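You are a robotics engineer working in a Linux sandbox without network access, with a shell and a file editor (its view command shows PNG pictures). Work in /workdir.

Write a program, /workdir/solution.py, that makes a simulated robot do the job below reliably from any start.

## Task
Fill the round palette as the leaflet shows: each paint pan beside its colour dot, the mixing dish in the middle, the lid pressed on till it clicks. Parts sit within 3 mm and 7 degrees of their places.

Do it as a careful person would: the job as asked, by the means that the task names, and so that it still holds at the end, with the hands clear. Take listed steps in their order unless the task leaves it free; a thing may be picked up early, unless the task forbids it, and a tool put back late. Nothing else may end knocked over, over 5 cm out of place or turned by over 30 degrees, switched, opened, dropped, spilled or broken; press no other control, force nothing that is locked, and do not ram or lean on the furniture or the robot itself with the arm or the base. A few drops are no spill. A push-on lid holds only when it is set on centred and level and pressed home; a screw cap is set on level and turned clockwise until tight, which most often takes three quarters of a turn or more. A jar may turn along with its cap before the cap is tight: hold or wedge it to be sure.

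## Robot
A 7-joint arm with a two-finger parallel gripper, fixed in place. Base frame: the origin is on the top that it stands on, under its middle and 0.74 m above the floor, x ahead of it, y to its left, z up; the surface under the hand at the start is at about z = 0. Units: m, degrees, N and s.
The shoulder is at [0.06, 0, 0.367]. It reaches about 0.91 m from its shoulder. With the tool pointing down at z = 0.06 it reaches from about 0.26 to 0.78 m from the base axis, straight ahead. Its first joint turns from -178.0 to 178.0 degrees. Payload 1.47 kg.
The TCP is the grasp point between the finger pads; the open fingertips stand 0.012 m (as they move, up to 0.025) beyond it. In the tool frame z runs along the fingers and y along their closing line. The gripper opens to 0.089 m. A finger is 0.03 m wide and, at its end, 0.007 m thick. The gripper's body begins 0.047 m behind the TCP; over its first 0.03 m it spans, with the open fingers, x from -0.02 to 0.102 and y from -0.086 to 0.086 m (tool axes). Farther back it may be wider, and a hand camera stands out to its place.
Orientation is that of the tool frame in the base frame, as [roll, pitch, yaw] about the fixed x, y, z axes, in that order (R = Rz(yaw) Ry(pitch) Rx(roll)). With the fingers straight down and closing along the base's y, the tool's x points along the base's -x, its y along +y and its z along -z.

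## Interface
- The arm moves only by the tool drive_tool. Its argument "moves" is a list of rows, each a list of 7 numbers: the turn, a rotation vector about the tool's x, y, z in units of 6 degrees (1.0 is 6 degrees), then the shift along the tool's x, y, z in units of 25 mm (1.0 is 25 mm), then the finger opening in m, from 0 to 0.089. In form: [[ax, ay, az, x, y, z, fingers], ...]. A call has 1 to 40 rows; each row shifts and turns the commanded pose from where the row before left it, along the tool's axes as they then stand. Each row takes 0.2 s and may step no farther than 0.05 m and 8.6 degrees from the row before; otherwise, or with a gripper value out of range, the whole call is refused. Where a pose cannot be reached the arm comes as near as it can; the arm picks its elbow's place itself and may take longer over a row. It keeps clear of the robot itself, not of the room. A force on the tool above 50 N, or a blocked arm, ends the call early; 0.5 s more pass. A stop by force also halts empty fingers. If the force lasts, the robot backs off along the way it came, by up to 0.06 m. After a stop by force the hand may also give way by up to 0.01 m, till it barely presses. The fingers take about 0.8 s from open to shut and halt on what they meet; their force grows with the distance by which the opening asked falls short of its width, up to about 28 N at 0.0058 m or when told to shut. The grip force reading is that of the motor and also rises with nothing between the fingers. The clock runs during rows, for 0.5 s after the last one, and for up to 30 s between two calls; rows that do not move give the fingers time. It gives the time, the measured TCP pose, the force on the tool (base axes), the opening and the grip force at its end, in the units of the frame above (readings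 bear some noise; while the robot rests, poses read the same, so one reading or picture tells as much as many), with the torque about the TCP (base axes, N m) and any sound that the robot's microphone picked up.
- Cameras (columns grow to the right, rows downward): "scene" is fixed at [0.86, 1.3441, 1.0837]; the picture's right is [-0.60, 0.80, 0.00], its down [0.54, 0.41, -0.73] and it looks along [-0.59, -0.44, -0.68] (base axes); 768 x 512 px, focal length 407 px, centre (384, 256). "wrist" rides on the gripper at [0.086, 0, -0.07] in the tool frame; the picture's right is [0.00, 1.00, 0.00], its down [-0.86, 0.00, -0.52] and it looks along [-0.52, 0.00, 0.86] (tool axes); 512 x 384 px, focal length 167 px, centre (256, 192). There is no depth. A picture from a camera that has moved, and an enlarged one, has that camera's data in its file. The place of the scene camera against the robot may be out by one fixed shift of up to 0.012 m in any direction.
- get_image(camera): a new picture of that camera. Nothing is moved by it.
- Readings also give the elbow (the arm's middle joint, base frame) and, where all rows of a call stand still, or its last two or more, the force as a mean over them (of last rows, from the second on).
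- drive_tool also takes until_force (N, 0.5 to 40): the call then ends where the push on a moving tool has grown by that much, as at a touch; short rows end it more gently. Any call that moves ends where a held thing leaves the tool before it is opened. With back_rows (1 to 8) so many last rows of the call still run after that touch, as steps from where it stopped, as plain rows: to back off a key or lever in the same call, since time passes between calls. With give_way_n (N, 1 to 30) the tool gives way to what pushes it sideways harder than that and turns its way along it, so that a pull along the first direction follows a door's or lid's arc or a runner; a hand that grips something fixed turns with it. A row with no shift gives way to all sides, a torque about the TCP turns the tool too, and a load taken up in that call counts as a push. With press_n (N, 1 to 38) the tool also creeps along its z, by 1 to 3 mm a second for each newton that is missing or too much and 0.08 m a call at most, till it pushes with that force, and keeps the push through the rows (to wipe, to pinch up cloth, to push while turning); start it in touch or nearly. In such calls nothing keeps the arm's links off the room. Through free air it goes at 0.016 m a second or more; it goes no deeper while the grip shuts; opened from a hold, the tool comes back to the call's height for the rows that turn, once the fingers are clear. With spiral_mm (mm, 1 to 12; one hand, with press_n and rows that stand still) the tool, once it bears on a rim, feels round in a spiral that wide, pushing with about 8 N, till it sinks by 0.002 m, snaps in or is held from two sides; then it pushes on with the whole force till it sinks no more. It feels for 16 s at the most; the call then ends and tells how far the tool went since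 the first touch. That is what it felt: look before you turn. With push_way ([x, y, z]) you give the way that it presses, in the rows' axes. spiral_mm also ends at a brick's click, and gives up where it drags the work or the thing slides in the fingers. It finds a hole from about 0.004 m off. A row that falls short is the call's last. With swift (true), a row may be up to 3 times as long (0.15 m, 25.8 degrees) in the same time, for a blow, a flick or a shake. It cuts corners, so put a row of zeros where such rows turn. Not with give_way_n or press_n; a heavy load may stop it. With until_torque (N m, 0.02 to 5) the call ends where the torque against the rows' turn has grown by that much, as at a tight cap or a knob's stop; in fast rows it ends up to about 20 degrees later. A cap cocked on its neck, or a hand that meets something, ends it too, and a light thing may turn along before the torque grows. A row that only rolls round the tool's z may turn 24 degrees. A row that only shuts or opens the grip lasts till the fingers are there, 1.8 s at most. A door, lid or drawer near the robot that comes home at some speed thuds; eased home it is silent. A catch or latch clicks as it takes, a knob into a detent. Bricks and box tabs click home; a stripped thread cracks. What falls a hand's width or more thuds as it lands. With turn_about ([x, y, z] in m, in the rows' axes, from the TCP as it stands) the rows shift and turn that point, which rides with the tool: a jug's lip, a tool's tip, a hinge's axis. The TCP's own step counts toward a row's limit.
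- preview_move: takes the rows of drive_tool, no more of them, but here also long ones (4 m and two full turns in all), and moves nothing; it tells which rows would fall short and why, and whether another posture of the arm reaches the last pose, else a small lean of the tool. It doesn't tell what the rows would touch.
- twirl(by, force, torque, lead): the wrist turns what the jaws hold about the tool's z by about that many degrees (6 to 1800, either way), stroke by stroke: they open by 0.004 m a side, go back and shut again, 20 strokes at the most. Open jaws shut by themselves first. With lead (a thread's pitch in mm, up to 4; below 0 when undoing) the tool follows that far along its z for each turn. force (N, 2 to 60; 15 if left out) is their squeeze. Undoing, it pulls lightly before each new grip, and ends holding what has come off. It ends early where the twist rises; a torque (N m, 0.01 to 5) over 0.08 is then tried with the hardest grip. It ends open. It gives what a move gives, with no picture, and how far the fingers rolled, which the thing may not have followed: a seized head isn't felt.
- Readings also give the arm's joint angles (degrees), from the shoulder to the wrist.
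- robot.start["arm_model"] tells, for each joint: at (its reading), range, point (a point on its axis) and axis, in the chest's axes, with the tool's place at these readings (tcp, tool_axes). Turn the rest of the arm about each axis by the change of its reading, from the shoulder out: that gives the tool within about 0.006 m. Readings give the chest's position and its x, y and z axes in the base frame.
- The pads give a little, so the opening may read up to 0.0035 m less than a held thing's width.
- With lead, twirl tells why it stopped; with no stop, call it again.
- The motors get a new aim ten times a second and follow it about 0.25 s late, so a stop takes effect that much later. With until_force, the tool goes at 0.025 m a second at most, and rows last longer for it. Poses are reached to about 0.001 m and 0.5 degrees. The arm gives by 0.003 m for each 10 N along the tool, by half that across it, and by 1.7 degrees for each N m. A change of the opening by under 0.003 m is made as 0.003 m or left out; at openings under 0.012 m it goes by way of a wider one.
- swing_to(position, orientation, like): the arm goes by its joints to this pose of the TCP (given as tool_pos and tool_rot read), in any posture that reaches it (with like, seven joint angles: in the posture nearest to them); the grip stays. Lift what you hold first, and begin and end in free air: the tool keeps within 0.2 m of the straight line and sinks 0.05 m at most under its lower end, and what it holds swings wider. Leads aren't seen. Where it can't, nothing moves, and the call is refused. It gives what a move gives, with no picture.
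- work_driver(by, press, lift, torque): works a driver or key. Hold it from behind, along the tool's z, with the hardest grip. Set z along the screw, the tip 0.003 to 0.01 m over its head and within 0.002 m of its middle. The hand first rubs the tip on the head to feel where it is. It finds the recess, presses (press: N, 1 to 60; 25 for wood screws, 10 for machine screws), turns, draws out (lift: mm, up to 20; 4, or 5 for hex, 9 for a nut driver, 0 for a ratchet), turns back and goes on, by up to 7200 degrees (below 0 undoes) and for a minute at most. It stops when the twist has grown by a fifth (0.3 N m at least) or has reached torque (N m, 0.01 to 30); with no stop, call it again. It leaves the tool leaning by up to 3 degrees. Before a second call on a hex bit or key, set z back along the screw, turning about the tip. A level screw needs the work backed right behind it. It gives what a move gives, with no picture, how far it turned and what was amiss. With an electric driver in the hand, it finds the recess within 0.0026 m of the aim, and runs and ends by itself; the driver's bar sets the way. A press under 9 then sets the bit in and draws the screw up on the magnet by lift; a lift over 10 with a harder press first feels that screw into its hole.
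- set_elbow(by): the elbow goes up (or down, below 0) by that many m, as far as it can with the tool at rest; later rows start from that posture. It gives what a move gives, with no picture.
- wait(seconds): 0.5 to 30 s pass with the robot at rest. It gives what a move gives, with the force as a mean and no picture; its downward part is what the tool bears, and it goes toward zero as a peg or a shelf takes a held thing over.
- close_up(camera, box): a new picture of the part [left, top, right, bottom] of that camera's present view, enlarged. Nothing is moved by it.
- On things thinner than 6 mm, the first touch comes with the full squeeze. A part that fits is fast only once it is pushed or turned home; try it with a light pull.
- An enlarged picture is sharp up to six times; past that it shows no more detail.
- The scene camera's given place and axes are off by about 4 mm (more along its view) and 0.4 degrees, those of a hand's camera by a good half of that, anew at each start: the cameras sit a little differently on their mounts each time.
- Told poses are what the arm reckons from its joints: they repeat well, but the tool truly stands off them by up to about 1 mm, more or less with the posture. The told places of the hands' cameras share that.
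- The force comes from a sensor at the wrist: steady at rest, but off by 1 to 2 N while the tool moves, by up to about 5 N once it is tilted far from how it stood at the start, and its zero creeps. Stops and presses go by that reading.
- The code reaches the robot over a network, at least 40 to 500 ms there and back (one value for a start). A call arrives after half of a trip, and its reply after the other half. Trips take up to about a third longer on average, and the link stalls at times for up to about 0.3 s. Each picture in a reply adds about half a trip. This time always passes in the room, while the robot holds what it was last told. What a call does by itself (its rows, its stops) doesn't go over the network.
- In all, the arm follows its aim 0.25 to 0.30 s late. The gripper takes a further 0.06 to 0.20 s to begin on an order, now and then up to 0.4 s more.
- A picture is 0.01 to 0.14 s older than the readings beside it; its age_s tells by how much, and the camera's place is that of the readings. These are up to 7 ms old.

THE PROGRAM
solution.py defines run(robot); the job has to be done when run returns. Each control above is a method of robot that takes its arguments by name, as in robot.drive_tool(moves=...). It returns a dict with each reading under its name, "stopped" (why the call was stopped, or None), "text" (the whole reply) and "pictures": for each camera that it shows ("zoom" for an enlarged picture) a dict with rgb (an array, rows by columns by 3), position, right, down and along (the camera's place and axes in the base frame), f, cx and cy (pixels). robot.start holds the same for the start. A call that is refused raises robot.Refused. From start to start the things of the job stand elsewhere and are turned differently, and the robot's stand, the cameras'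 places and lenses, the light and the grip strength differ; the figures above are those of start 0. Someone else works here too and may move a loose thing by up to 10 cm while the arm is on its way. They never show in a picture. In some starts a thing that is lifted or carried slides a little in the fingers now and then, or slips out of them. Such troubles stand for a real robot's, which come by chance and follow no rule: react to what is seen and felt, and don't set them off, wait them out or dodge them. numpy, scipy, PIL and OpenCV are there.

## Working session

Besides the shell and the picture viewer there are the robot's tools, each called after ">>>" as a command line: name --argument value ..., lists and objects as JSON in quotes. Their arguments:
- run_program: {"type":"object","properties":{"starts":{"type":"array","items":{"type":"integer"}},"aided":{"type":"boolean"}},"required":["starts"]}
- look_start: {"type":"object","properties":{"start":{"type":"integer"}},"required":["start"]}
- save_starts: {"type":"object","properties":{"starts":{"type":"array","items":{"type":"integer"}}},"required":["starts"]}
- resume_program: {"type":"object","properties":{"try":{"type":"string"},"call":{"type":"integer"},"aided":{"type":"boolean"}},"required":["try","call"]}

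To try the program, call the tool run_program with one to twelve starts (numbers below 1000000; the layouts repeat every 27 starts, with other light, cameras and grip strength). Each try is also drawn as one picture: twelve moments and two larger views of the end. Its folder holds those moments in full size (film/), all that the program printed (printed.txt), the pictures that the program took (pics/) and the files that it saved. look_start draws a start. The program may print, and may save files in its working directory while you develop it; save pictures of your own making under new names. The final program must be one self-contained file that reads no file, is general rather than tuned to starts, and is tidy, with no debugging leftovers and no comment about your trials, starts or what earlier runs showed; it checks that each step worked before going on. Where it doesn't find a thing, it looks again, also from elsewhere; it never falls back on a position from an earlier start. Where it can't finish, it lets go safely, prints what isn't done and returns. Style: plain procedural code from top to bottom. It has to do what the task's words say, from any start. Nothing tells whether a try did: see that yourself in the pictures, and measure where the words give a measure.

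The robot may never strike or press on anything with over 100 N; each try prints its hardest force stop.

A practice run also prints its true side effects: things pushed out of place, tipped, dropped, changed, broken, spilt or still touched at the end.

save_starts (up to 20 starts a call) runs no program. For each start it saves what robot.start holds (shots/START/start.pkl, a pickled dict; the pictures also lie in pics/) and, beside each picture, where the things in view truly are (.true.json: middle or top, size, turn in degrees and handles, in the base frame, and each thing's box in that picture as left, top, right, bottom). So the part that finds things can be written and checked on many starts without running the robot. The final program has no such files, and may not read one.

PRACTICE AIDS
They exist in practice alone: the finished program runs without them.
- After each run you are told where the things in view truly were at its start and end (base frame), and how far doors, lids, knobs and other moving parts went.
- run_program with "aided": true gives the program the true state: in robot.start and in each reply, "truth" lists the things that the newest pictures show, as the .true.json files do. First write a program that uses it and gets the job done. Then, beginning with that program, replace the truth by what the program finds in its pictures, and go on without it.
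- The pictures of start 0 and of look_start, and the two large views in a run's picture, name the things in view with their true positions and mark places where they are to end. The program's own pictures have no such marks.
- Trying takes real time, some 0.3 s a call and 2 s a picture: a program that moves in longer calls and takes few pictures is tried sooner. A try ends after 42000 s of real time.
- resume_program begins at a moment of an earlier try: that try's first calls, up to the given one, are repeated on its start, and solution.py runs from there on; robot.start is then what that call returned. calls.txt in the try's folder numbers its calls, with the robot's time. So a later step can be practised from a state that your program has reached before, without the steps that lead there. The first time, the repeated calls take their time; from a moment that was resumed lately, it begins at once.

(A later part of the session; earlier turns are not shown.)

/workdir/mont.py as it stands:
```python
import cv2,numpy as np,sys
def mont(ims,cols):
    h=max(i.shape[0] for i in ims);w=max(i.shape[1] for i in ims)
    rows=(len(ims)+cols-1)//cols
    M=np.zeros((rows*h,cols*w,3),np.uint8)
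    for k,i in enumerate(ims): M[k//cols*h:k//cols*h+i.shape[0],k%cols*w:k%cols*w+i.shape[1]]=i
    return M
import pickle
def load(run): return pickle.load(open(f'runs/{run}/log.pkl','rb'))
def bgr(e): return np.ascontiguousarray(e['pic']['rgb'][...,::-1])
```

```bash
cd /workdir && cat src/f_know.py src/g_setup.py src/h_move.py
```

```text
# ---------------------------------------------------------------- keeping track of the parts

GROUND = ground_grid([0.06, 0.0], 0.9, 0.02, BOARD_TOP).reshape(-1, 3)
GROUND = GROUND[(length(GROUND - [0.06, 0.0, 0.0]) < 0.9) & (length(GROUND) > 0.14)]


def turned_like(pose, other, kind):
    """A round part's pose is given the heading of another pose; a pan's is left as it is."""
    return pose if kind == "pan" or other is None else pose @ turn("z", heading(other) - heading(pose))


def on_palette(pose, radius=0.0):
    return length((place(pose) - place(world.palette))[:2]) < PALETTE_RADIUS + radius


def remember(part, view):
    """Take a new view of a part that is not held, together with the earlier ones if it has not moved since."""
    views = [old for old in part.views if length(place(old.pose) - place(view.pose)) < 0.02][-2:] + [view]
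    while True:
        pose = min((fit_views(views, each.pose) for each in views), key=lambda fit: fit[1])[0]
        if len(views) == 1 or all(np.percentile(np.abs(edge_misfit(pose, each)), 65) < 0.5 * MM + 2 * each.noise
                                  for each in views):
            break
        views = views[1:]
    # What is nearly level, and about as high as if it stood on the table, the board or its seat, does so.
    if on_palette(pose):
        above = place(pose)[2] - place(world.palette)[2] - SEATED_TOP[part.kind]
        resting = part.kind != "lid" and -5 * MM < above < 2 * MM and tilt(pose) < 4 * DEG
    else:
        above = min(place(pose)[2] - HEIGHT[part.kind] - [0.0, BOARD_TOP], key=abs)
        resting = abs(above) < 4 * MM and tilt(pose) < 6 * DEG
    if resting:
        flat = shift(z=-above) @ level(pose)
        pose = fit_views(views, flat, flat, [1, 1, 0.3 * MM, 0.1 * DEG, 0.1 * DEG, 10])[0]
    part.pose, part.views, part.last_seen = turned_like(pose, part.pose, part.kind), views, place(pose)


def forget(part):
    part.pose, part.views, part.seated = None, [], False


def looks_bare(picture, spots):
    """For spots on the board: whether the picture shows them, and whether it shows nothing but board there."""
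    patches = spots[:, None] + np.vstack([ring(6) * 0.012, ring(16) * 0.03])
    colours = colours_at(picture, patches) + 5
    hue = length(unit(colours) - unit(world.board_colour + 5)).max(1)
    shown = in_frame(picture, patches).all(1) & in_sight(place(picture.told), spots)
    return shown, (hue < 0.07) & (colours.sum(2).min(1) > 0.5 * colours.sum(2).max(1))


def register(picture):
    """Note the loose parts and the bare stretches of board that a picture shows. Returns the parts' names."""
    seated = [part for part in world.parts.values() if part.seated]
    views = [view for view in spot_parts(picture) if not any(
        view.kind == part.kind and length(place(view.pose) - place(part.pose)) < 12 * MM for part in seated)]
    pans = [view for view in views if view.kind == "pan"]
    misfit = np.array([paint_misfit(view) for view in pans]).reshape(-1, len(PAINTS))
    named = {list(PAINTS)[k]: pans[i] for i, k in zip(*linear_sum_assignment(misfit))
             if misfit[i, k] < misfit[i].min() + 0.15}
    for view in sorted(views, key=lambda view: view.support):
        if view.kind != "pan":
            named[view.kind] = view
    named = {name: view for name, view in named.items() if not world.parts[name].seated}
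    for name, view in named.items():
        remember(world.parts[name], view)

    for part in world.parts.values():
        if part.pose is not None and part.name not in named and np.all(looks_bare(picture, place(part.pose)[None])):
            forget(part)
    cells = np.flatnonzero(length(GROUND - place(world.palette)) < 0.4)
    shown, bare = looks_bare(picture, GROUND[cells])
    world.bare[cells[shown]] = bare[shown]
    return set(named)


def observe(part, picture):
    """Bring a part's pose up to date from a picture of its place. Tells whether the part shows there."""
    view = track(part.kind, picture, part.pose)
    if view is not None and overturned(view.pose):
        shows = overturned(part.pose) and believable(view, leniency=0.75)
    else:
        shows = believable(view) and (part.kind != "pan" or list(PAINTS)[paint_misfit(view).argmin()] == part.name)
    if shows:
        remember(part, view)
    return shows


def pick_out_fallen(part, pictures):
    """Find an overturned pan that the last picture and two of the others agree on. Tells whether there is one."""
    found, last_seen = [], part.last_seen
    for view in spot_parts(pictures[-1], FALLEN_SHAPES):
        part.pose, part.views = view.pose, [view]
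        for picture in pictures[:-1]:
            if len(part.views) < 3:
                observe(part, picture)
        middle = middle_of("pan", part.pose)
        if (len(part.views) == 3 and middle[2] > DOT_HEIGHT * on_palette(part.pose, -0.02)
                and all(other.pose is None or other is part or part_gap(other, middle[None])[0] > 0
                        for other in world.parts.values())):
            found.append((unrest(part.pose), part.pose, part.views))
    _, part.pose, part.views = cheapest(found)[0] if found else (0, None, [])
    part.last_seen = place(part.pose) if found else last_seen
    return bool(found)


def locate_palette(picture=None):
    """Bring the palette's pose, and that of all that sits in it, up to date. Tells whether its dots showed."""
    guess = world.palette
    for _ in range(2):
        picture = picture or snap_around(place(guess), 0.11)
        numbers, pixels = find_dots(picture, guess)
        if len(numbers) >= 3:
            pose, misfit = fit_palette([(picture, numbers, pixels)], guess)
            colours = dot_colours(picture, pose)[numbers]
            unlike = [colour_distance(colours, world.dot_colours[numbers - k]).mean() for k in range(12)]
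            if misfit < 0.8 * MM and np.argmin(unlike) == 0:
                for part in world.parts.values():
                    if part.seated:
                        part.pose = pose @ np.linalg.inv(world.palette) @ part.pose
                world.palette = pose
                return True
        guess, picture = spot_palette(snap()), None
        if guess is None:
            break
    return False


def search(parts, near):
    """Look over the table, outwards from a point, until all these parts are found. Tells whether they were."""
    set_fingers(WIDE_OPEN)
    tops = GROUND + UP * HEIGHT["pan"]
    distance = length(GROUND - near)
    earlier = []
    for slant in (0, 30 * DEG):
        unseen = (distance < 0.65) & (leaflet_gap(tops) > 0.01) & (stand_gap(tops) > 0.01)
        for _ in range(30):
            if all(part.pose is not None for part in parts):
                return True
            if not unseen.any():
                break
            cells = np.flatnonzero(unseen)
            cells = cells[np.argsort(distance[cells])][:400]
            covered = length(GROUND[cells, None] - GROUND[cells]) < 0.12
            middle = cells[(covered @ np.exp(-distance[cells] / 0.1)).argmax()]
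            unseen[length(GROUND - GROUND[middle]) < 0.03] = False
            try:
                picture = look_at(tops[middle], 0.3, 0.17, [old for old, spot in earlier
                                                            if length(spot - tops[middle]) < 0.1], slant)
            except Trouble:
                unseen[length(GROUND - GROUND[middle]) < 0.1] = False
                continue
            earlier.append((picture, tops[middle]))
            register(picture)
            cells = np.flatnonzero(unseen & (length(tops - place(picture.told)) < 0.48))
            patches = tops[cells, None] + ring(6) * 0.028
            unseen[cells[(in_frame(picture, patches) & in_sight(place(picture.told), patches)).all(1)]] = False
    return all(part.pose is not None for part in parts)


# ---------------------------------------------------------------- first look round

def wake(robot):
    arm.robot, arm.sounds, arm.load = robot, "", None
    note(robot.start)
    arm.aim, arm.opening, arm.camera_error = arm.pose, WIDE_OPEN, np.eye(4)
    arm.lens = read_picture(robot.start["pictures"]["wrist"])
    arm.mount = np.linalg.inv(arm.pose) @ arm.lens.told
    world.palette = world.leaflet = None
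    world.parts = {name: SimpleNamespace(name=name, kind="pan" if name in PAINTS else name, pose=None, views=[],
                                         last_seen=None, seated=False, failed_grips=[])
                   for name in [*PAINTS, "dish", "lid"]}
    world.bare = np.zeros(len(GROUND), bool)


def overview(bearing, pitch=20 * DEG, aside=0.0):
    """A wide picture from above everything that stands on the table."""
    above = shift(*SHOULDER[:2], TALLEST + 0.08) @ turn("z", bearing) @ shift(0.33 + 0.25 * np.sin(pitch), aside)
    try:
        swing(above @ downward(0.0, pitch))
    except Trouble as trouble:
        print(f"overview: {trouble}")
    return snap()


def find_palette_and_leaflet():
    drive(shift(z=max(TALLEST + 0.08 - place(arm.pose)[2], 0)) @ arm.pose)
    glimpse = spot_palette(arm.lens)
    bearings = [] if glimpse is None else [np.arctan2(*(place(glimpse) - SHOULDER)[1::-1])]
    for bearing in bearings + [0.0, -50 * DEG, 50 * DEG, -100 * DEG, 100 * DEG, -150 * DEG]:
        world.palette = spot_palette(overview(bearing))
        if world.palette is not None:
            break
    else:
        raise Trouble("the palette is nowhere to be seen")
    bearing = np.arctan2(*(place(world.palette) - SHOULDER)[1::-1])
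    for swerve, pitch in ((0, 30), (-30, 35), (30, 35), (0, 50)):
        pair = [overview(bearing + swerve * DEG, pitch * DEG, aside) for aside in (-0.05, 0.05)]
        world.leaflet = measure_leaflet(pair)
        if world.leaflet is not None:
            return
    raise Trouble("the leaflet is nowhere to be seen")


def calibrate_camera():
    """Find how the hand's camera truly sits, and the palette's exact pose, from several views of the dots."""
    sightings = []
    for distance, slant in ((0.30, 0), (0.20, 30), (0.20, 30), (0.28, 35), (0.17, 10), (0.20, 35), (0.24, 20), (0.18, 0)):
        picture = look_at(place(world.palette), distance, 0.12, [seen[0] for seen in sightings], slant * DEG)
        numbers, pixels = find_dots(picture, world.palette)
        if len(numbers) < 6:
            palette = spot_palette(snap())
            if palette is not None and length(place(palette) - place(world.palette)) > 6 * MM:
                world.palette, sightings = palette, []
            continue
        sightings.append((picture, numbers, pixels))
        world.palette, misfit = fit_palette(sightings, world.palette, calibrate=True)
        if len(sightings) >= 5 and misfit < 0.6 * MM:
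            arm.bloom = np.median(np.concatenate([bloom_round(seen[0], seen[2]) for seen in sightings]))
            world.dot_colours = np.median([dot_colours(seen[0], world.palette) for seen in sightings], 0)
            surroundings = carry_over(world.palette, ring(24) * (PALETTE_RADIUS + 0.02))[None]
            world.board_colour = np.median([colours_at(seen[0], surroundings)[0] for seen in sightings], (0, 1))
            return
    raise Trouble("the palette's dots cannot be measured")


# ---------------------------------------------------------------- taking a part

# How far a held part may be expected to stand from where it was gripped: shifts, then turns.
GRIP_PLAY = {"pan": np.array([4 * MM, 2 * MM, 2 * MM, 0.7 * DEG, 4 * DEG, 1 * DEG]),
             "dish": np.array([4 * MM, 4 * MM, 2 * MM, 0.7 * DEG, 0.7 * DEG, 5 * DEG]),
             "lid": np.array([4 * MM, 4 * MM, 2 * MM, 3 * DEG, 3 * DEG, 5 * DEG])}


def sight(part, radius):
    """Look at a part's place from where the hand is. Tells whether the part shows there."""
    picture = snap_around(place(part.pose), radius + (LID_RADIUS if part.kind == "lid" else DISH_RADIUS))
    return part.name in register(picture) or part.pose is not None and observe(part, picture)


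def come_to(part, plan):
    """Bring the open fingers close to a part, looking on the way. Tells whether the plan still holds."""
    planned = part.pose
    set_fingers(APPROACH[part.kind])
    swing(grasp_pose(part, plan, 1.0))
    for share, radius in ((0.4, 0.055), (None, 0.02)):
        eye = place(arm.pose @ arm.mount)
        hidden = squareness(part.pose, eye) < 0.5 or not in_sight(eye, place(part.pose) + ring(8) * 0.02).all()
        if not (hidden or sight(part, radius) or part.name in register(snap())):
            forget(part)
            raise Trouble("it is not where it was")
        change = difference(planned, part.pose)
        way = np.array([grasp_pose(part, plan, share) for share in (0, 0.1, 0.2, 0.4)])
        if (length(change[:3]) > 15 * MM or length(change[3:]) > 15 * DEG or plan.delivery.fits and in_place(part)
                or clearance(way, hand_shape(arm.opening, fine=True), [part.name]).min() < -1.5 * MM):
            return False
        if share and not drive(grasp_pose(part, plan, share), step=0.01, until_force=5):
            raise Trouble("the hand is held up on its way down")
    return True


def take(part, plan):
    tool = grasp_pose(part, plan)
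    lifted = shift(*plan.lift) @ tool
    if not in_reach(tool, lifted, *plan.delivery.way, plan.delivery.goal @ plan.grip):
        raise Trouble("the arm would fall short")
    drive(tool, step=3 * MM, until_force=4)
    if length(place(arm.pose) - place(tool)) > 2.5 * MM:
        raise Trouble("the fingers meet something")
    width = HEIGHT[part.kind] if abs(plan.grip[2, 1]) > 0.7 else WIDTH[part.kind]
    if not -4 * MM < set_fingers(max(width - 9 * MM, 12 * MM)) - width < 3 * MM:
        set_fingers(APPROACH[part.kind])
        raise Trouble("the fingers do not close on it")
    arm.load, arm.grip = part, plan.grip
    forget(part)
    carry([lifted], step=0.01)


def holding():
    return arm.load is not None and arm.reply["opening"] > arm.opening + 2 * MM


def held_pose():
    return arm.pose @ np.linalg.inv(arm.grip)


def carry(way, **options):
    arrived = drive(*way, **options)
    if not holding():
        raise Trouble("it has slipped out of the fingers")
    if not arrived:
        raise Trouble("the hand is held up while it carries")


def measure_grip(part):
    """See how the part truly sits in the fingers, where it may have slid. Tells whether it could be made out."""
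    expected = held_pose()
    picture = snap_around(place(expected), 0.11 if part.kind == "lid" else 0.04)
    pads = arm.pose @ shift(z=fingertip(WIDTH[part.kind]) - 5 * MM)
    views = []
    for sunk, swung in zip(*combinations([0, 4 * MM, -3 * MM], np.array([0, 3, -3, 6, -6, 10, -10]) * DEG)):
        guess = shift(z=-sunk) @ pads @ turn("y", swung) @ np.linalg.inv(pads) @ expected
        view = track(part.kind, picture, guess, (7 if part.kind == "pan" else 3) * MM, expected, GRIP_PLAY[part.kind])
        if view is not None and view.support > 0.75 * SUPPORT[part.kind]:
            views.append(view)
            if view.support > 0.95:
                break
    if views:
        best = max(views, key=lambda view: view.support - length(difference(expected, view.pose)[3:5]))
        arm.grip = np.linalg.inv(turned_like(best.pose, expected, part.kind)) @ arm.pose
    return bool(views)


# ---------------------------------------------------------------- setting a part down

def lower(part, goal, force):
    """Bring the held part straight down on a goal until it bears. Returns how far above the goal that is."""
    tool = goal @ arm.grip
    carry([hovering(part, goal) @ arm.grip], step=0.01)
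    if drive(shift(z=9 * MM) @ tool, step=3 * MM, until_force=4):
        drive(shift(z=-2 * MM) @ tool, step=1 * MM, until_force=force)
    if not holding():
        raise Trouble("it has slipped out of the fingers")
    return place(arm.pose)[2] - place(tool)[2]


def let_go():
    part, arm.load = arm.load, None
    part.pose, part.last_seen = held_pose(), place(held_pose())
    set_fingers(RELEASE[part.kind] + 0.01 * (tilt(part.pose) > 20 * DEG))


def next_delivery(part, homeward):
    """A way on for the held part from where it is now."""
    for fits in (True, False)[not homeward:]:
        for delivery in deliveries(part, arm.grip, held_pose(), fits, None if fits else parking_places(part)):
            if in_reach(*delivery.way, delivery.goal @ arm.grip):
                return delivery
    raise Trouble("there is nowhere to put it")


def deliver(part, delivery):
    """Carry the held part on and set it down; on the board if it will not go into its seat."""
    for attempt in range(6):
        carry(delivery.way)
        goal, before = delivery.goal, world.palette
        ready = True
        if delivery.fits:
            ready = all([measure_grip(part), locate_palette()])
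            goal = world.palette @ np.linalg.inv(before) @ goal
        ready = ready and clearance(goal @ arm.grip, hand_shape(RELEASE[part.kind], fine=True), [part.name]) > -2.5 * MM
        if ready and length((place(goal) - place(held_pose()))[:2]) < 0.02:
            if lower(part, goal, 10 if delivery.fits else 4) < (4 if delivery.fits else 8) * MM:
                let_go()
                withdraw()
                return
            carry([shift(z=place(hovering(part, goal) - held_pose())[2]) @ arm.aim], step=0.01)
            world.bare[length((GROUND - place(goal))[:, :2]) < 0.05] = False
        delivery = next_delivery(part, homeward=delivery.fits and ready and attempt < 2)
    raise Trouble("it cannot be set down")


def back_off():
    """After trouble: stand whatever is still held on what is under it, and draw the hand back."""
    part = arm.load
    if holding():
        drive(shift(z=-lowest(held_pose(), part_shape(part.kind))) @ arm.aim, step=2 * MM, until_force=4)
        let_go()
    elif part is not None:
        arm.load, part.last_seen = None, place(held_pose())
    withdraw()
```

```bash
cd /workdir && cat src/f_plan.py src/i_task.py
```

```text
# ---------------------------------------------------------------- choosing a grip and a way

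# Finger openings: to come down round a part, what it measures, and to let go of it.
APPROACH = {"pan": 0.047, "dish": 0.066, "lid": 0.040}
WIDTH = {"pan": 0.036, "dish": 0.053, "lid": 0.024}
RELEASE = {"pan": 0.042, "dish": 0.059, "lid": 0.034}
HOVER = 0.029  # a carried part's foot above the dots: clear of everything that is in the palette


def grips_for(kind):
    """Tool poses in a part's frame, how much each is disliked, and whether it can take the part into the palette."""
    pitches = {25: 0, 35: 0.15, 15: 0.2, 0: 0.4, 45: 0.5, 55: 1.0, 65: 2.0, -25: 1.0, -35: 1.2, -45: 1.5}
    if kind == "pan":
        stances = [(shift(x) @ turn("z", flip), 100 * abs(x), True) for x in (0, -3 * MM, 3 * MM) for flip in (0, np.pi)]
        stances += [(turn("z", 90 * DEG - side * PAN_TAPER) @ shift(11 * MM, side * 4.5 * MM, -3 * MM) @ turn("z", flip),
                     0.3, False) for side in (-1, 1) for flip in (0, np.pi)]
    else:
        stances = [(turn("z", yaw * DEG), 0, True) for yaw in range(0, 360, 15)]
    if kind == "lid":
        pitches = {0: 0, 15: 0.3, 25: 0.6, 35: 1.0, -15: 1.0, -25: 1.5}
    depth = {"pan": 9 * MM, "dish": 10 * MM, "lid": 13 * MM}[kind]
    grips, dislike, fitting = [], [], []
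    for pitch, cost in pitches.items():
        # The finger's lowest corner goes to the depth, with the part of the pad that bears centred on the part.
        lean, side = abs(pitch) * DEG, np.copysign(1, pitch)
        bearing = min(depth / max(np.tan(lean), 1e-6), 2 * FINGER_HALF * np.cos(lean)) - depth * np.tan(lean)
        grip = (shift(-side * bearing / 2, 0, -depth) @ downward(0.0, pitch * DEG)
                @ shift(side * FINGER_HALF, 0, -fingertip(WIDTH[kind])))
        for stance, extra, fits in stances:
            grips.append(stance @ grip)
            dislike.append(cost + extra)
            fitting.append(fits and pitch >= 0)
    return np.array(grips), np.array(dislike), np.array(fitting)


def turnings(pose):
    """Ways to roll an overturned pan towards upright by pitching the hand, or else just to move it.

    Each is a set of grips like that of grips_for, and the pan's pose over the ground when it is let go.
    """
    on_end = abs(pose[2, 1]) > 0.7
    body, hand = part_shape("pan"), np.vstack([hand_shape(WIDTH["pan"]), hand_shape(APPROACH["pan"])])
    # The pads bear on the narrow end or, where the ends cannot be had, beside the wide one.
    across, height = combinations(np.linspace(-1, 1, 7), np.linspace(-HEIGHT["pan"], 0, 7))
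    bearing = np.stack([0 * across, PAN_LENGTH / 2 - (across + 1) * 3 * MM, height] if on_end else
                       [across * 8 * MM, 0 * across, height], 1)
    aside, deep = combinations(np.arange(-16, 17, 2) * MM, np.arange(-7, 17, 1.5) * MM)
    for flip in np.array([0, np.pi]) + on_end * np.pi / 2:
        middle = shift(z=-HEIGHT["pan"] / 2) @ turn("z", flip)
        up = (pose @ middle)[2]
        rolled = np.arctan2(-up[0], up[2]) % (2 * np.pi) / DEG
        steps = [(25, 0), (38, 0.5)] if rolled < 130 else [(90, 0), (102, 0.3)] if rolled < 220 else []
        for left, extra in steps + [(90 * round(rolled / 90), 5)]:
            stand = np.linalg.inv(middle @ turn("y", -left * DEG))
            stand = shift(z=-lowest(stand, body)) @ stand
            grips, dislike = [], []
            for pitch, spare in zip(*combinations(np.arange(-45, 68 - max(rolled - left, 15), 7.5), [2 * MM, 8 * MM])):
                tools = (middle @ turn("y", -rolled * DEG) @ downward(0.0, pitch * DEG)
                         @ shift(aside, 0, deep - fingertip(WIDTH["pan"])))
                x, _, z = carry_over(np.linalg.inv(tools), bearing).T
                bite = ((np.abs(x) < FINGER_HALF - MM) & (z < fingertip(WIDTH["pan"]) - MM)).mean(0)
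                room = np.minimum(lowest(pose @ tools, hand) - lowest(pose, body) - spare, lowest(stand @ tools, hand) - 2 * MM)
                worth = bite * (room > 0) + np.minimum(room, 3 * MM)
                if worth.max() > 0.2:
                    grips.append(tools[worth.argmax()])
                    dislike.append(extra + 2 * (1 - worth.max()) + 0.06 * max(-30 - pitch, pitch + rolled - left - 55, 0))
            if grips:
                yield (np.array(grips), np.array(dislike), np.zeros(len(grips), bool)), stand
    if abs(pose[2, 2]) < 0.5:  # it can also be moved by its top and underside
        yaw, pitch = combinations(np.arctan2(pose[1, 2], pose[0, 2]) + np.array([-90, 90]) * DEG, np.array([0, 25, 45]) * DEG)
        tools = shift(*middle_of("pan", pose)) @ downward(yaw, pitch) @ shift(z=-fingertip(HEIGHT["pan"]))
        stand = shift(*-middle_of("pan", pose)[:2], -lowest(settled(pose), body)) @ settled(pose)
        yield (np.linalg.inv(pose) @ tools, 5.5 + pitch, np.zeros(len(tools), bool)), stand


def stance_cost(poses, away, opening, skip):
    """How awkward or crowded it is for the hand to come to each pose from a shift away (inf: it cannot)."""
    total = np.zeros(len(poses))
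    for share in (0, 1, 0.15, 0.4):
        left = np.flatnonzero(np.isfinite(total))
        moved = (shift(*np.transpose(share * away)) @ poses)[left]
        gap = clearance(moved, hand_shape(opening, fine=share < 0.3), skip)
        crowding = np.where(gap < 0, np.inf, np.maximum(1 - gap / (5 * MM), 0) ** 2)
        total[left] += crowding + (inverse(moved)[1] / 2 if share in (0, 1) else 0)
    return total


def seats(part):
    """Where a part belongs; for the round ones, turned every way."""
    top = world.palette @ shift(z=SEATED_TOP[part.kind])
    if part.kind == "pan":
        return (top @ POCKETS[list(PAINTS).index(part.name)])[None]
    return top @ turn("z", np.arange(0, 360, 15) * DEG)


def in_place(part):
    """Whether a part is seen to sit in its seat, with a margin to spare."""
    error = difference(turned_like(seats(part)[0], part.pose, part.kind), part.pose)
    return length(error[:3]) < 2.4 * MM and length(error[3:]) < (2 if part.kind == "lid" else 5) * DEG


def seating_cost(part, tools):
    return stance_cost(tools, UP * (HOVER + 0.01), RELEASE[part.kind], [part.name])


def free_spots(part):
    """Up to four spots on the bare board with room for a part and the hand; the best first."""
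    radius = LID_RADIUS if part.kind == "lid" else DISH_RADIUS
    spots = GROUND[world.bare]
    spots = spots[np.abs(length(spots - [*SHOULDER[:2], 0]) - 0.43) < 0.22]
    room = room_gap(spots + UP * 0.015, [part.name]) - radius
    worth = (np.minimum(room, 0.045) - 0.1 * np.abs(length(spots - [*SHOULDER[:2], 0]) - 0.42)
             - 0.03 * length(spots - part.last_seen))
    under = length(spots[:, None] - GROUND) < radius
    worth += 0.1 * (under & world.bare).sum(1) / under.sum(1) * (part.kind == "lid")
    worth[room < 0.012] = -np.inf
    chosen = []
    while len(chosen) < 4 and np.isfinite(worth).any():
        chosen.append(spots[worth.argmax()])
        worth[length(spots - chosen[-1]) < 0.07] = -np.inf
    return np.reshape(chosen, (-1, 3))


def poses_at(spots, stand):
    """A part's poses when it stands like that on the spots, turned every way; and how far down the list each spot is."""
    rank, yaw = combinations(np.arange(len(spots)), np.arange(0, 360, 30) * DEG)
    return shift(*spots[rank].T) @ turn("z", yaw) @ stand, 0.2 * (rank + 1)


def parking_places(part):
    """Poses on the bare board from which a part can be taken into the palette, and what that will cost."""
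    grips, dislike, fitting = grips_for(part.kind)
    grips, dislike = grips[fitting], dislike[fitting]
    onward = np.zeros(len(grips)) if part.kind != "pan" else seating_cost(part, seats(part)[0] @ grips)
    best = np.argsort(dislike + onward)[:4]
    poses, rank = poses_at(free_spots(part), shift(z=HEIGHT[part.kind]))
    cost = stance_cost((poses[:, None] @ grips[best]).reshape(-1, 4, 4), UP * STAND_OFF, APPROACH[part.kind], [part.name])
    return poses, (cost.reshape(len(poses), len(best)) + (dislike + onward)[best]).min(1) + rank


def route(part, grip, start, goal):
    """Tool poses that carry a part, as low as is safe, from a lifted pose to above a goal; or None."""
    a, b = place(start), place(hovering(part, goal))
    righting = swivel(start[:3, :3] @ goal[2, :3], UP)
    lean, spin = difference(np.eye(4), righting)[3:], heading(goal @ np.linalg.inv(righting @ start))
    aside = np.cross(UP, unit(b - a + 1e-9))
    share = np.linspace(0, 1, 25)[:, None]
    hand = hand_shape(WIDTH[part.kind])
    best, best_cost = None, np.inf
    for rise in (0, 0.02, 0.06):
        for bulge, (begin, end), whole in ((bulge, window, whole) for bulge in (0, 0.06, -0.06, 0.14, -0.14)
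                                           for window in ((0, 1), (0.5, 1), (0, 0.5)) for whole in (0, 1)):
            progress = np.clip((share[:, 0] - begin) / (end - begin), 0, 1)
            points = a + share * (b - a) + 4 * share * (1 - share) * bulge * aside
            points[1:-1, 2] = b[2] + rise
            poses = shift(*points.T) @ turn("z", progress * (spin - whole * np.copysign(2 * np.pi, spin)))
            poses[:, :3, :3] = poses[:, :3, :3] @ Rotation.from_rotvec(np.outer(progress, lean)).as_matrix() @ start[:3, :3]
            q, cost = inverse(poses @ grip)
            steps = np.abs(np.diff(q, axis=0))
            total = cost.max() + 0.1 * steps.sum() + 2 * abs(bulge)
            if total >= best_cost or steps[:, 6].max() > 75 * DEG or steps[:, [1, 3, 4, 5]].max() > 50 * DEG:
                continue
            gaps = clearance(poses @ grip, hand, [part.name])
            if (gaps.min() > min(gaps[0], gaps[-1], 6 * MM) - MM
                    and clearance(poses[1:], part_shape(part.kind), [part.name]).min() > 6 * MM):
                best, best_cost = poses @ grip, total
        if best is not None:
            return best[[1, *range(2, len(best), 2)]]
    return None


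def hovering(part, goal):
    return shift(z=place(world.palette)[2] + HOVER + HEIGHT[part.kind] - place(goal)[2]) @ goal


def deliveries(part, grip, start, fits, parking):
    """Ways on for a part in that grip, to its seat if the grip fits and else to a parking place; the best first."""
    goals, costs = (seats(part), 0.0) if fits else parking
    rolls = inverse(np.array([start, *goals]) @ grip)[0][:, 6]
    costs = costs + seating_cost(part, goals @ grip) + 0.2 * np.abs(rolls[1:] - rolls[0])
    for k in np.argsort(costs)[:4]:
        if np.isfinite(costs[k]):
            way = route(part, grip, start, goals[k])
            if way is not None:
                yield SimpleNamespace(goal=goals[k], fits=fits, way=way)


def ways_in(part, grips, dislike, fitting, skew=0.0):
    """The grips that the hand can get to, from above or along its fingers, when it leans sideways by skew."""
    sideways = np.arctan2(grips[:, 1, 1], grips[:, 0, 1])
    stances = turn("z", sideways) @ turn("y", skew) @ turn("z", -sideways) @ grips
    tools = part.pose @ stances
    rise = place(hovering(part, part.pose))[2] - place(part.pose)[2]
    options = []
    for extra, away in ((0, np.tile(UP, (len(tools), 1))), (0.3, -tools[:, :3, 2])):
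        cost = dislike + extra + 8 * abs(skew) + stance_cost(tools, away * STAND_OFF, APPROACH[part.kind], [part.name])
        for failed in part.failed_grips:
            alike = length(tools[:, :3, 2] - failed[:3, 2]) + length(tools[:, :3, 1] - failed[:3, 1])
            cost += 3 * np.maximum(1 - alike / 0.35, 0) * (length(place(tools) - place(failed)) < 0.04)
        lift = away * np.clip(rise / np.maximum(away[:, 2:], 0.1), 0.01, STAND_OFF)
        for share in (0.2, 0.4, 0.7) if extra else ():
            lifted = shift(*(share * lift).T) @ part.pose
            cost[clearance(lifted, part_shape(part.kind), [part.name], floor=-1) < 2 * MM] = np.inf
        options += [SimpleNamespace(cost=cost[k], grip=grips[k], stance=stances[k], fitting=fitting[k],
                                    away=away[k], lift=lift[k]) for k in np.flatnonzero(np.isfinite(cost))]
    return options


def plan_fetch(part, homeward):
    """How to take a part: straight into the palette if a grip allows it, else to where it can be gripped anew."""
    if overturned(part.pose):
        return plan_turning(part)
    grips, dislike, fitting = grips_for(part.kind)
    options = ways_in(part, grips, dislike, fitting)
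    if all(option.cost > 2.5 for option in options):
        for shallower, skew in ((0, 12 * DEG), (0, -12 * DEG), (4.5 * MM, 0)):
            options += ways_in(part, shift(z=shallower) @ grips, dislike + 400 * shallower, np.zeros_like(fitting), skew)
    direct = [option for option in options if option.fitting and homeward]
    onward = np.zeros(len(direct))
    if direct and part.kind == "pan":
        onward = seating_cost(part, seats(part)[0] @ np.array([option.grip for option in direct]))
    direct = cheapest((option.cost + cost, True, option) for option, cost in zip(direct, onward) if np.isfinite(cost))
    staged = cheapest((option.cost + 5, False, option) for option in options)
    parking = None
    for _, fits, plan in cheapest(direct[:14] + staged[:14]):
        if not fits and parking is None:
            parking = parking_places(part)
        for delivery in deliveries(part, plan.grip, shift(*plan.lift) @ grasp_pose(part, plan) @ np.linalg.inv(plan.grip),
                                   fits, parking):
            plan.delivery = delivery
            return plan
    return None


def plan_turning(part):
    """How to take an overturned pan, and where to let it go so that the next grip is to be had."""
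    spots, options = free_spots(part), []
    for grips, stand in turnings(part.pose):
        goals, costs = poses_at(spots, stand)
        plans = ways_in(part, *grips)
        if plans and overturned(stand):
            costs += np.min([dislike + stance_cost(goals @ grip, UP * STAND_OFF, APPROACH["pan"], [part.name])
                             for onward, _ in turnings(stand) for grip, dislike, _ in zip(*onward)], axis=0)
        options += [(plan.cost, plan, (goals, costs)) for plan in plans]
    for _, plan, parking in cheapest(options)[:24]:
        for delivery in deliveries(part, plan.grip, shift(*plan.lift) @ part.pose, False, parking):
            plan.delivery = delivery
            return plan
    if overturned(part.pose @ HALF_ROLL):
        return None
    # Hemmed in and on its face, it is first moved just as it would be if it stood upright.
    plan = plan_fetch(SimpleNamespace(**{**vars(part), "pose": part.pose @ HALF_ROLL}), homeward=False)
    if plan is not None:
        plan.grip, plan.stance, plan.delivery.goal = HALF_ROLL @ plan.grip, HALF_ROLL @ plan.stance, plan.delivery.goal @ HALF_ROLL
    return plan


def grasp_pose(part, plan, share=0.0):
    """The tool's pose round a part, or that share of the way back to where it stands off."""
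    return shift(*plan.away * STAND_OFF * share) @ part.pose @ plan.stance


# ---------------------------------------------------------------- the job

def move(part, plan):
    """Take a part and set it down as planned, then see where it has come to rest."""
    tool = grasp_pose(part, plan)
    try:
        if not come_to(part, plan):
            withdraw()
            return
        take(part, plan)
    except Trouble:
        part.failed_grips.append(tool)
        part.views = []
        raise
    deliver(part, plan.delivery)
    if tilt(part.pose) > 20 * DEG:
        part.pose = settled(part.pose)
        make_sure_of(part)
        return
    if plan.delivery.fits and not locate_palette():
        inspect([])
    if not observe(part, snap_around(place(part.pose), 0.11 if part.kind == "lid" else 0.04)) and not sight(part, 0.05):
        forget(part)
        raise Trouble("it is not where it was set down")
    part.seated = in_place(part)


def study(part, spot, distance, slants):
    """Look at a spot from several sides until a part has shown twice; it is forgotten if it does not show at all."""
    pictures, shown = [], 0
    for slant in slants:
        if shown < 2:
            pictures.append(look_at(spot, distance, distance * 0.6, pictures, slant * DEG))
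            shown += part.name in register(pictures[-1]) or part.pose is not None and observe(part, pictures[-1])
    if not shown:
        forget(part)
    return pictures


def find_fallen(part, spot, pictures):
    """Go on looking round a spot for a pan that may have fallen over. If it has, see on which side its paint is."""
    for distance, slant in ((0.22, 20), (0.22, 35), (0.3, 10), (0.22, 35), (0.34, 25), (0.18, 10), (0.34, 0), (0.22, 45)):
        if len(part.views) > 1:
            return
        pictures.append(look_at(spot, distance, distance * 0.6, pictures, slant * DEG))
        if part.name not in register(pictures[-1]) and pick_out_fallen(part, pictures):
            poses = look_alikes(part.pose)
            if len(poses) > 1:
                pictures += [look_at(place(pose), 0.17, 0.06, slant=50 * DEG, side=pose[:3, 2]) for pose in poses]
                part.pose, part.views = min(poses, key=lambda pose: paint_shade(part, pose, pictures)), []
            return


def find(part):
    """Look for a part where it was last seen, then all over the table. Tells whether it was found."""
    spot = place(world.palette)
    if part.last_seen is not None:
        spot = np.r_[part.last_seen[:2], DOT_HEIGHT]
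        pictures = study(part, spot, 0.24, (10, 30, 30, 20))
        if part.kind == "pan":
            find_fallen(part, spot, pictures)
    return search([part], spot)


def make_sure_of(part):
    """Get two close views of a part, unless there are two already."""
    if sum(length(view.eye - place(part.pose)) < 0.25 for view in part.views) < 2:
        study(part, place(part.pose), 0.17, (15, 35, 25))
    if part.pose is None:
        raise Trouble("it is not where it was")
    part.seated = in_place(part)


def make_room(part):
    """With no way to move a part, clear away what stands next to it or to its seat. Tells whether there is such a thing."""
    spots = place(np.array([part.pose, seats(part)[0]]))
    gaps = {other.name: part_gap(other, spots[:1] if other.seated else spots).min()
            for other in world.parts.values() if other is not part and other.pose is not None}
    for name in sorted(gaps, key=lambda name: gaps[name] + world.parts[name].seated):
        other = world.parts[name]
        if gaps[name] < 0.07:
            make_sure_of(other)
            plan = plan_fetch(other, homeward=other.kind == "pan" and not other.seated)
            if plan is not None:
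                move(other, plan)
                return True
    return False


def bring_home(part):
    """Keep at a part until it sits in its place, or until nothing more can be tried."""
    for _ in range(12):
        try:
            if part.pose is None and not find(part):
                print(f"{part.name}: it is nowhere to be seen")
                return
            plain = tilt(part.pose) < DEG and stand_gap(place(part.pose)) > 0.08 and not on_palette(part.pose)
            plan = plan_fetch(part, homeward=True) if plain else None
            if plan is None:
                make_sure_of(part)
                plan = None if part.seated else plan_fetch(part, homeward=True)
            if plan is not None:
                move(part, plan)
            elif not part.seated and not make_room(part):
                print(f"{part.name}: there is no way to take it")
                return
        except Trouble as trouble:
            print(f"{part.name}: {trouble}")
            back_off()
        if part.seated:
            return


def inspect(parts):
    """Look the palette over from two sides, and note which of these parts truly sit in their places."""
    set_fingers(WIDE_OPEN)
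    tried, pictures = [], []
    for distance, slant in ((0.22, 10), (0.22, 30), (0.2, 20), (0.3, 0), (0.35, 20), (0.2, 30), (0.2, 10)):
        tried.append(look_at(place(world.palette), distance, 0.11, tried, slant * DEG))
        before = world.palette
        if locate_palette(tried[-1]):
            pictures = pictures + tried[-1:] if length(place(world.palette) - place(before)) < 5 * MM else []
        if len(pictures) == 2:
            break
    else:
        raise Trouble("the palette cannot be made out")
    for part in parts:
        if part.seated:
            part.views = []
            if any([observe(part, picture) for picture in pictures]):
                part.seated = in_place(part)
            else:
                forget(part)


def fill(names):
    """Seat these parts in their order. Tells whether a last look finds them all in place."""
    parts = [world.parts[name] for name in names]
    for _ in range(3):
        for part in parts:
            if not part.seated:
                bring_home(part)
        try:
            inspect(parts)
        except Trouble as trouble:
            print(f"palette: {trouble}")
            continue
        if all(part.seated for part in parts):
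            return True
    return False


def press(lid, force):
    """Push straight down on the lid's knob with the shut fingertips."""
    set_fingers(0.0)
    tools = level(lid.pose) @ downward(np.arange(0, 360, 15) * DEG) @ shift(z=-fingertip(0.0))
    cost = stance_cost(tools, UP * 0.06, 0.0, ["lid"]) + 0.3 * length(inverse(tools)[0] - arm.q)
    tool = tools[cost.argmin()]
    swing(shift(z=0.06) @ tool)
    if not sight(lid, 0.02) or not in_place(lid):
        lid.seated = False
        raise Trouble("the lid is not centred")
    tool[:3, 3] = place(lid.pose) + UP * fingertip(0.0)
    if drive(shift(z=4 * MM) @ tool, step=4 * MM, until_force=5):
        drive(shift(z=-20 * MM) @ tool, step=0.7 * MM, until_force=force)
    drive(shift(z=0.06) @ tool)


def close_lid():
    """Set the lid on and press it till it clicks. Tells whether it did."""
    lid = world.parts["lid"]
    arm.sounds = ""
    for force in (37, 40, 40, 40):
        if not lid.seated:
            bring_home(lid)
        try:
            if lid.seated:
                press(lid, force)
        except Trouble as trouble:
            print(f"lid: {trouble}")
            back_off()
        if "snap" in arm.sounds or "click" in arm.sounds:
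            return True
        lid.seated = lid.seated and force < 40
    return False


def run(robot):
    wake(robot)
    closed = False
    try:
        find_palette_and_leaflet()
        calibrate_camera()
        search(world.parts.values(), place(world.palette))
        closed = fill(PAINTS) and fill([*PAINTS, "dish"]) and close_lid()
    except (Trouble, robot.Refused) as trouble:
        print(f"Giving up: {trouble}")
        back_off()
    set_fingers(WIDE_OPEN)
    if place(arm.pose)[2] < 0.2 and clearance(shift(z=0.08) @ arm.aim, hand_shape(WIDE_OPEN)) > 0.01:
        drive(shift(z=0.08) @ arm.aim)
    if closed:
        print("Done: the palette is filled and its lid has clicked.")
    else:
        missing = [part.name for part in world.parts.values() if not part.seated]
        print(f"Not done: the lid is not pressed on; not in place: {', '.join(missing) or 'nothing'}.")
```

```bash
cd /workdir && cat devwrap.py dev.py an.py && ls runs | tail -12 && sed -n 55,100p runs/019_start30/calls.txt | cut -c1-170 && head -20 runs/019_start30/printed.txt
```

```text
import pickle as _pickle, traceback as _tb, time as _time, sys as _sys, copy as _copy
np.set_printoptions(precision=4,suppress=True,linewidth=170)
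_LOG=[];_TRUTH={};_NOTES=[]
def tag(t): _LOG[-1]['tag']=t
def _say(*a): _NOTES.append(f"{len(_LOG)-1:4d} {arm.reply['time']:6.1f} "+' '.join(str(x) for x in a))
def _light(w):
    w=_copy.copy(w);w.parts={n:_copy.copy(p) for n,p in w.parts.items()}
    for p in w.parts.values():
        p.views=[SimpleNamespace(**{k:x for k,x in vars(v).items() if k!='picture'}) for v in p.views]
    return w
def _who():
    f=_sys._getframe(2);out=[]
    while f and len(out)<3:
        n=f.f_code.co_name
        if n not in('snap','snap_around','call','_keep','_w','drive','<genexpr>','<listcomp>'): out.append(n)
        f=f.f_back
    return '<'.join(out[:2])
class _Proxy:
    def __init__(s,robot):
        s._r=robot;s.start=robot.start;s.Refused=robot.Refused;s._keep('start',{},robot.start)
    def _keep(s,name,kw,r):
        for t in r.get('truth',[]): _TRUTH[t['name']]=t
        e=dict(name=name,kw=kw,r={k:v for k,v in r.items() if k not in('pictures','truth')},T=dict(_TRUTH),tag=_who(),pics={})
        for c,p in r.get('pictures',{}).items():
            if name in('start','get_image','close_up'): e['pics'][c]={**p,'rgb':cv2.imencode('.png',p['rgb'])[1]}
        if e['pics'] and name!='start':
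            e['state']=_pickle.dumps(dict(pose=arm.pose,opening=arm.reply['opening'],err=arm.camera_error,bloom=getattr(arm,'bloom',.4),world=_light(world),grip=getattr(arm,'grip',None),load=arm.load and arm.load.name))
        _LOG.append(e)
        if name!='start' and (r.get('heard') or (r.get('stopped') and 'until_force' not in kw)): _say('!!',e['tag'],r.get('stopped'),r.get('heard'))
    def __getattr__(s,name):
        f=getattr(s._r,name)
        def call(**kw):
            try: r=f(**kw)
            except s.Refused as e:
                _LOG.append(dict(name=name,kw=kw,refused=str(e),pics={},tag=''));_say('REFUSED',name,e);raise
            s._keep(name,kw,r);return r
        return call
def _err(part,pose):
    t=_TRUTH.get({'dish':'mixing dish','lid':'clear palette lid'}.get(part.name,part.name+' paint pan'))
    if t is None or pose is None: return ''
    e=(place(pose@shift(z=-HEIGHT[part.kind]/2))-t['centre'])*1000
    return f"err {e.round(1)} tilt {tilt(pose)/DEG:.1f}/{t['tilt']}"+(f" yaw {wrap(heading(pose)-t['yaw']*DEG)/DEG:.1f}" if part.kind=='pan' else '')
def _six(d): return np.r_[d[:3]*1000,d[3:]/DEG].round(1)
def _wrap(name,after,before=None):
    f=globals()[name]
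    def _w(*a,**k):
        b=before(*a,**k) if before else None
        try: r=f(*a,**k)
        except Trouble as e: _say(name,'TROUBLE',e);raise
        t=after(r,b,*a,**k)
        if t: _say(name,t)
        return r
    globals()[name]=_w
_wrap('plan_fetch',lambda r,b,p,homeward:f"{p.name} at {place(p.pose).round(3)} "+('NONE' if r is None else f"pitch {np.degrees(np.arcsin((p.pose@r.grip)[2,0])):.0f} tilt {tilt(p.pose)/DEG:.0f}>{tilt(r.delivery.goal)/DEG:.0f} cost {r.cost:.1f} fits {r.delivery.fits} along {r.away[2]<.999} skew {np.abs(r.stance-r.grip).max()>1e-3}"))
_wrap('come_to',lambda r,b,p,pl:f"{r} {_err(p,p.pose)}")
_wrap('take',lambda r,b,p,pl:f"opening {arm.reply['opening']}")
_wrap('measure_grip',lambda r,b,p:f"{r} change {_six(difference(np.linalg.inv(b),np.linalg.inv(arm.grip)))} {_err(p,held_pose())}",lambda p:arm.grip)
_wrap('locate_palette',lambda r,b,*a:'' if r and length(difference(b,world.palette)[:3])<.0012 else f"{r} moved {_six(difference(b,world.palette))}",lambda *a:world.palette)
_wrap('lower',lambda r,b,p,g,f:f"{r<.004} off {_six(difference(g,held_pose()))} F {arm.reply['wrist_force']} {'stop' if arm.reply['stopped'] else ''}")
_wrap('in_place',lambda r,b,p:'' if (r and _sys._getframe(2).f_code.co_name=='inspect') or not on_palette(p.pose) else f"{p.name} {r} {_six(difference(turned_like(seats(p)[0],p.pose,p.kind),p.pose))} {_err(p,p.pose)}")
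_wrap('search',lambda r,b,ps,n:f"{r} calls {len(_LOG)-b}",lambda *a:len(_LOG))
_wrap('inspect',lambda r,b,ps:f"unseated {[p.name for p in ps if not p.seated]}")
_wrap('in_reach',lambda r,b,*a:'' if r else 'NO '+_LOG[-1]['r']['text'][:300])
_wrap('press',lambda r,b,l,f:f"{f} sounds {arm.sounds}")
_wrap('study',lambda r,b,p,*a:f"{p.name} {len(p.views)} {_err(p,p.pose)}");_wrap('calibrate_camera',lambda r,b:f'bloom {arm.bloom:.2f}');_wrap('deliver',lambda *a:'');_wrap('make_room',lambda *a,**k:'done')
_wrap('find_fallen',lambda r,b,p,*s:f"{p.name} {len(p.views)} calls {len(_LOG)-b} {_err(p,p.pose)}" if len(_LOG)>b else '',lambda *a:len(_LOG))
_run=run
def run(robot):
    t=_time.time()
    try: _run(_Proxy(robot))
    except Exception: print(_tb.format_exc()[-900:])
    finally:
        _pickle.dump(_LOG,open('log.pkl','wb'));open('notes.txt','w').write('\n'.join(_NOTES)+'\n')
        print('calls',len(_LOG),'pics',sum(bool(e['pics']) for e in _LOG),'robot time',arm.reply['time'],'real',round(_time.time()-t))
import pickle,time,json,sys,glob
def boot(parts='abcdefghij'):
    g={}
    src=''.join(open(f).read() for f in sorted(glob.glob('/workdir/src/*.py')) if f.split('/')[-1][0] in parts)
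    exec(compile(src,'sol','exec'),g)
    g['np'].set_printoptions(precision=4,suppress=True,linewidth=190)
    g['arm'].camera_error=g['np'].eye(4);g['world'].palette=None;g['world'].leaflet=None;g['world'].parts={};g['arm'].sounds='';g['arm'].load=None
    return g
def truth_of(s):
    T={}
    for c in('scene','wrist'):
        for t in json.load(open(f'/workdir/shots/{s}/pics/000_{c}.true.json'))['things']: T[t['name']]=t
    return T
import cv2,numpy as np
from mont import mont
def calls(run): return pickle.load(open(glob.glob(f'/workdir/runs/{run}*/log.pkl')[0],'rb'))
def pictures(g,run):
    "pictures of a run; each has .tag .T(truth) .state .i"
    out=[]
    for i,e in enumerate(calls(run)):
        if 'state' not in e: continue
        st=pickle.loads(e['state']);raw=dict(list(e['pics'].values())[0]);raw['rgb']=cv2.imdecode(raw['rgb'],1)
        g['arm'].pose=st['pose'];g['arm'].reply={'opening':st['opening']}
        p=g['read_picture'](raw);p.tag=e['tag'];p.T=e['T'];p.state=st;p.i=i;out.append(p)
    return out
def restore(g,p):
    st=pickle.loads(pickle.dumps(p.state))
    g['arm'].camera_error=st['err'];g['arm'].bloom=st.get('bloom',getattr(g['arm'],'bloom',.4));g['world'].__dict__.update(st['world'].__dict__);g['arm'].pose=st['pose']
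def bgr(p): return np.ascontiguousarray(p.rgb[...,::-1])
def label(im,t): cv2.putText(im,t,(4,16),0,.55,(0,0,0),3);cv2.putText(im,t,(4,16),0,.55,(0,255,255),1);return im
import sys,glob,re
"anomalies in notes: an.py RUN [from to]"
f=glob.glob(f'/workdir/runs/{sys.argv[1]}*/notes.txt')
for fn in sorted(f):
    L=open(fn).read().splitlines();print('==',fn.split('/')[-2])
    if len(sys.argv)>2:
        for l in L:
            if int(sys.argv[2])<=int(l.split()[0])<=int(sys.argv[3]): print(l[:200])
        continue
    plan=None;last=None
    for l in L:
        w=l.split()
        if w[2]=='plan_fetch': plan=l
        bad=('TROUBLE' in l or 'REFUSED' in l or ('!!' in l and 'press<' not in l) or ' NO ' in l or 'NONE' in l or (w[2] in('come_to','measure_grip','lower','search') and w[3]=='False') or w[2] in('locate_palette','make_room') or (w[2]=='inspect' and '[]' not in l) or (w[2]=='in_place' and w[4]=='False' and 'fits True' in (plan or '')) or (w[2]=='press' and 'snap' not in l))
        if w[2]=='measure_grip':
            v=[abs(float(x)) for x in re.search(r'\[(.*?)\]',l).group(1).split()]
            bad=bad or max(v[:3])>2.5 or max(v[3:])>3
        if bad:
            key=' '.join(w[2:])
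            if key==last: continue
            last=key
            if plan and plan!=l: print('  ',plan[:130])
            print(l[:190]);plan=plan if w[2]=='x' else (None if plan else None)
017_start28
017_start30
017_start34
017_start41
018_start28
018_start30
018_start34
018_start41
019_start28
019_start30
019_start34
019_start41
55 78.1 s drive_tool
56 78.2 s preview_move
57 81.1 s drive_tool
58 82.2 s drive_tool
59 83.0 s drive_tool
60 83.1 s get_image
61 85.1 s drive_tool
62 87.5 s drive_tool
63 88.3 s set_elbow
64 89.1 s drive_tool
65 90.0 s set_elbow
66 90.8 s drive_tool
67 91.6 s set_elbow
68 92.4 s drive_tool
69 93.3 s set_elbow
70 94.1 s drive_tool
71 94.9 s set_elbow
72 95.7 s drive_tool
73 96.6 s set_elbow
74 97.4 s drive_tool
75 98.3 s set_elbow
76 99.0 s drive_tool
77 99.9 s set_elbow
78 100.7 s drive_tool
79 101.6 s set_elbow
80 102.3 s drive_tool
81 103.2 s set_elbow
82 104.0 s drive_tool
83 104.9 s set_elbow
84 105.7 s drive_tool
85 106.5 s set_elbow
86 107.3 s drive_tool
87 108.2 s set_elbow
88 109.0 s drive_tool
89 109.8 s set_elbow
90 110.6 s drive_tool
91 111.5 s set_elbow
92 112.3 s drive_tool
93 113.2 s set_elbow
94 114.0 s drive_tool
95 114.9 s set_elbow
96 115.7 s drive_tool
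97 116.5 s set_elbow
98 117.3 s drive_tool
99 118.2 s set_elbow
100 119.0 s drive_tool
yellow: the camera cannot get a view
yellow: the camera cannot get a view
yellow: the camera cannot get a view
yellow: the camera cannot get a view
yellow: the camera cannot get a view
yellow: the camera cannot get a view
yellow: the camera cannot get a view
yellow: the camera cannot get a view
yellow: the camera cannot get a view
yellow: the camera cannot get a view
yellow: the camera cannot get a view
orange: there is no clear way for the hand
orange: there is no clear way for the hand
orange: there is no clear way for the hand
orange: there is no clear way for the hand
orange: there is no clear way for the hand
orange: there is no clear way for the hand
orange: there is no clear way for the hand
orange: there is no clear way for the hand
orange: there is no clear way for the hand
```

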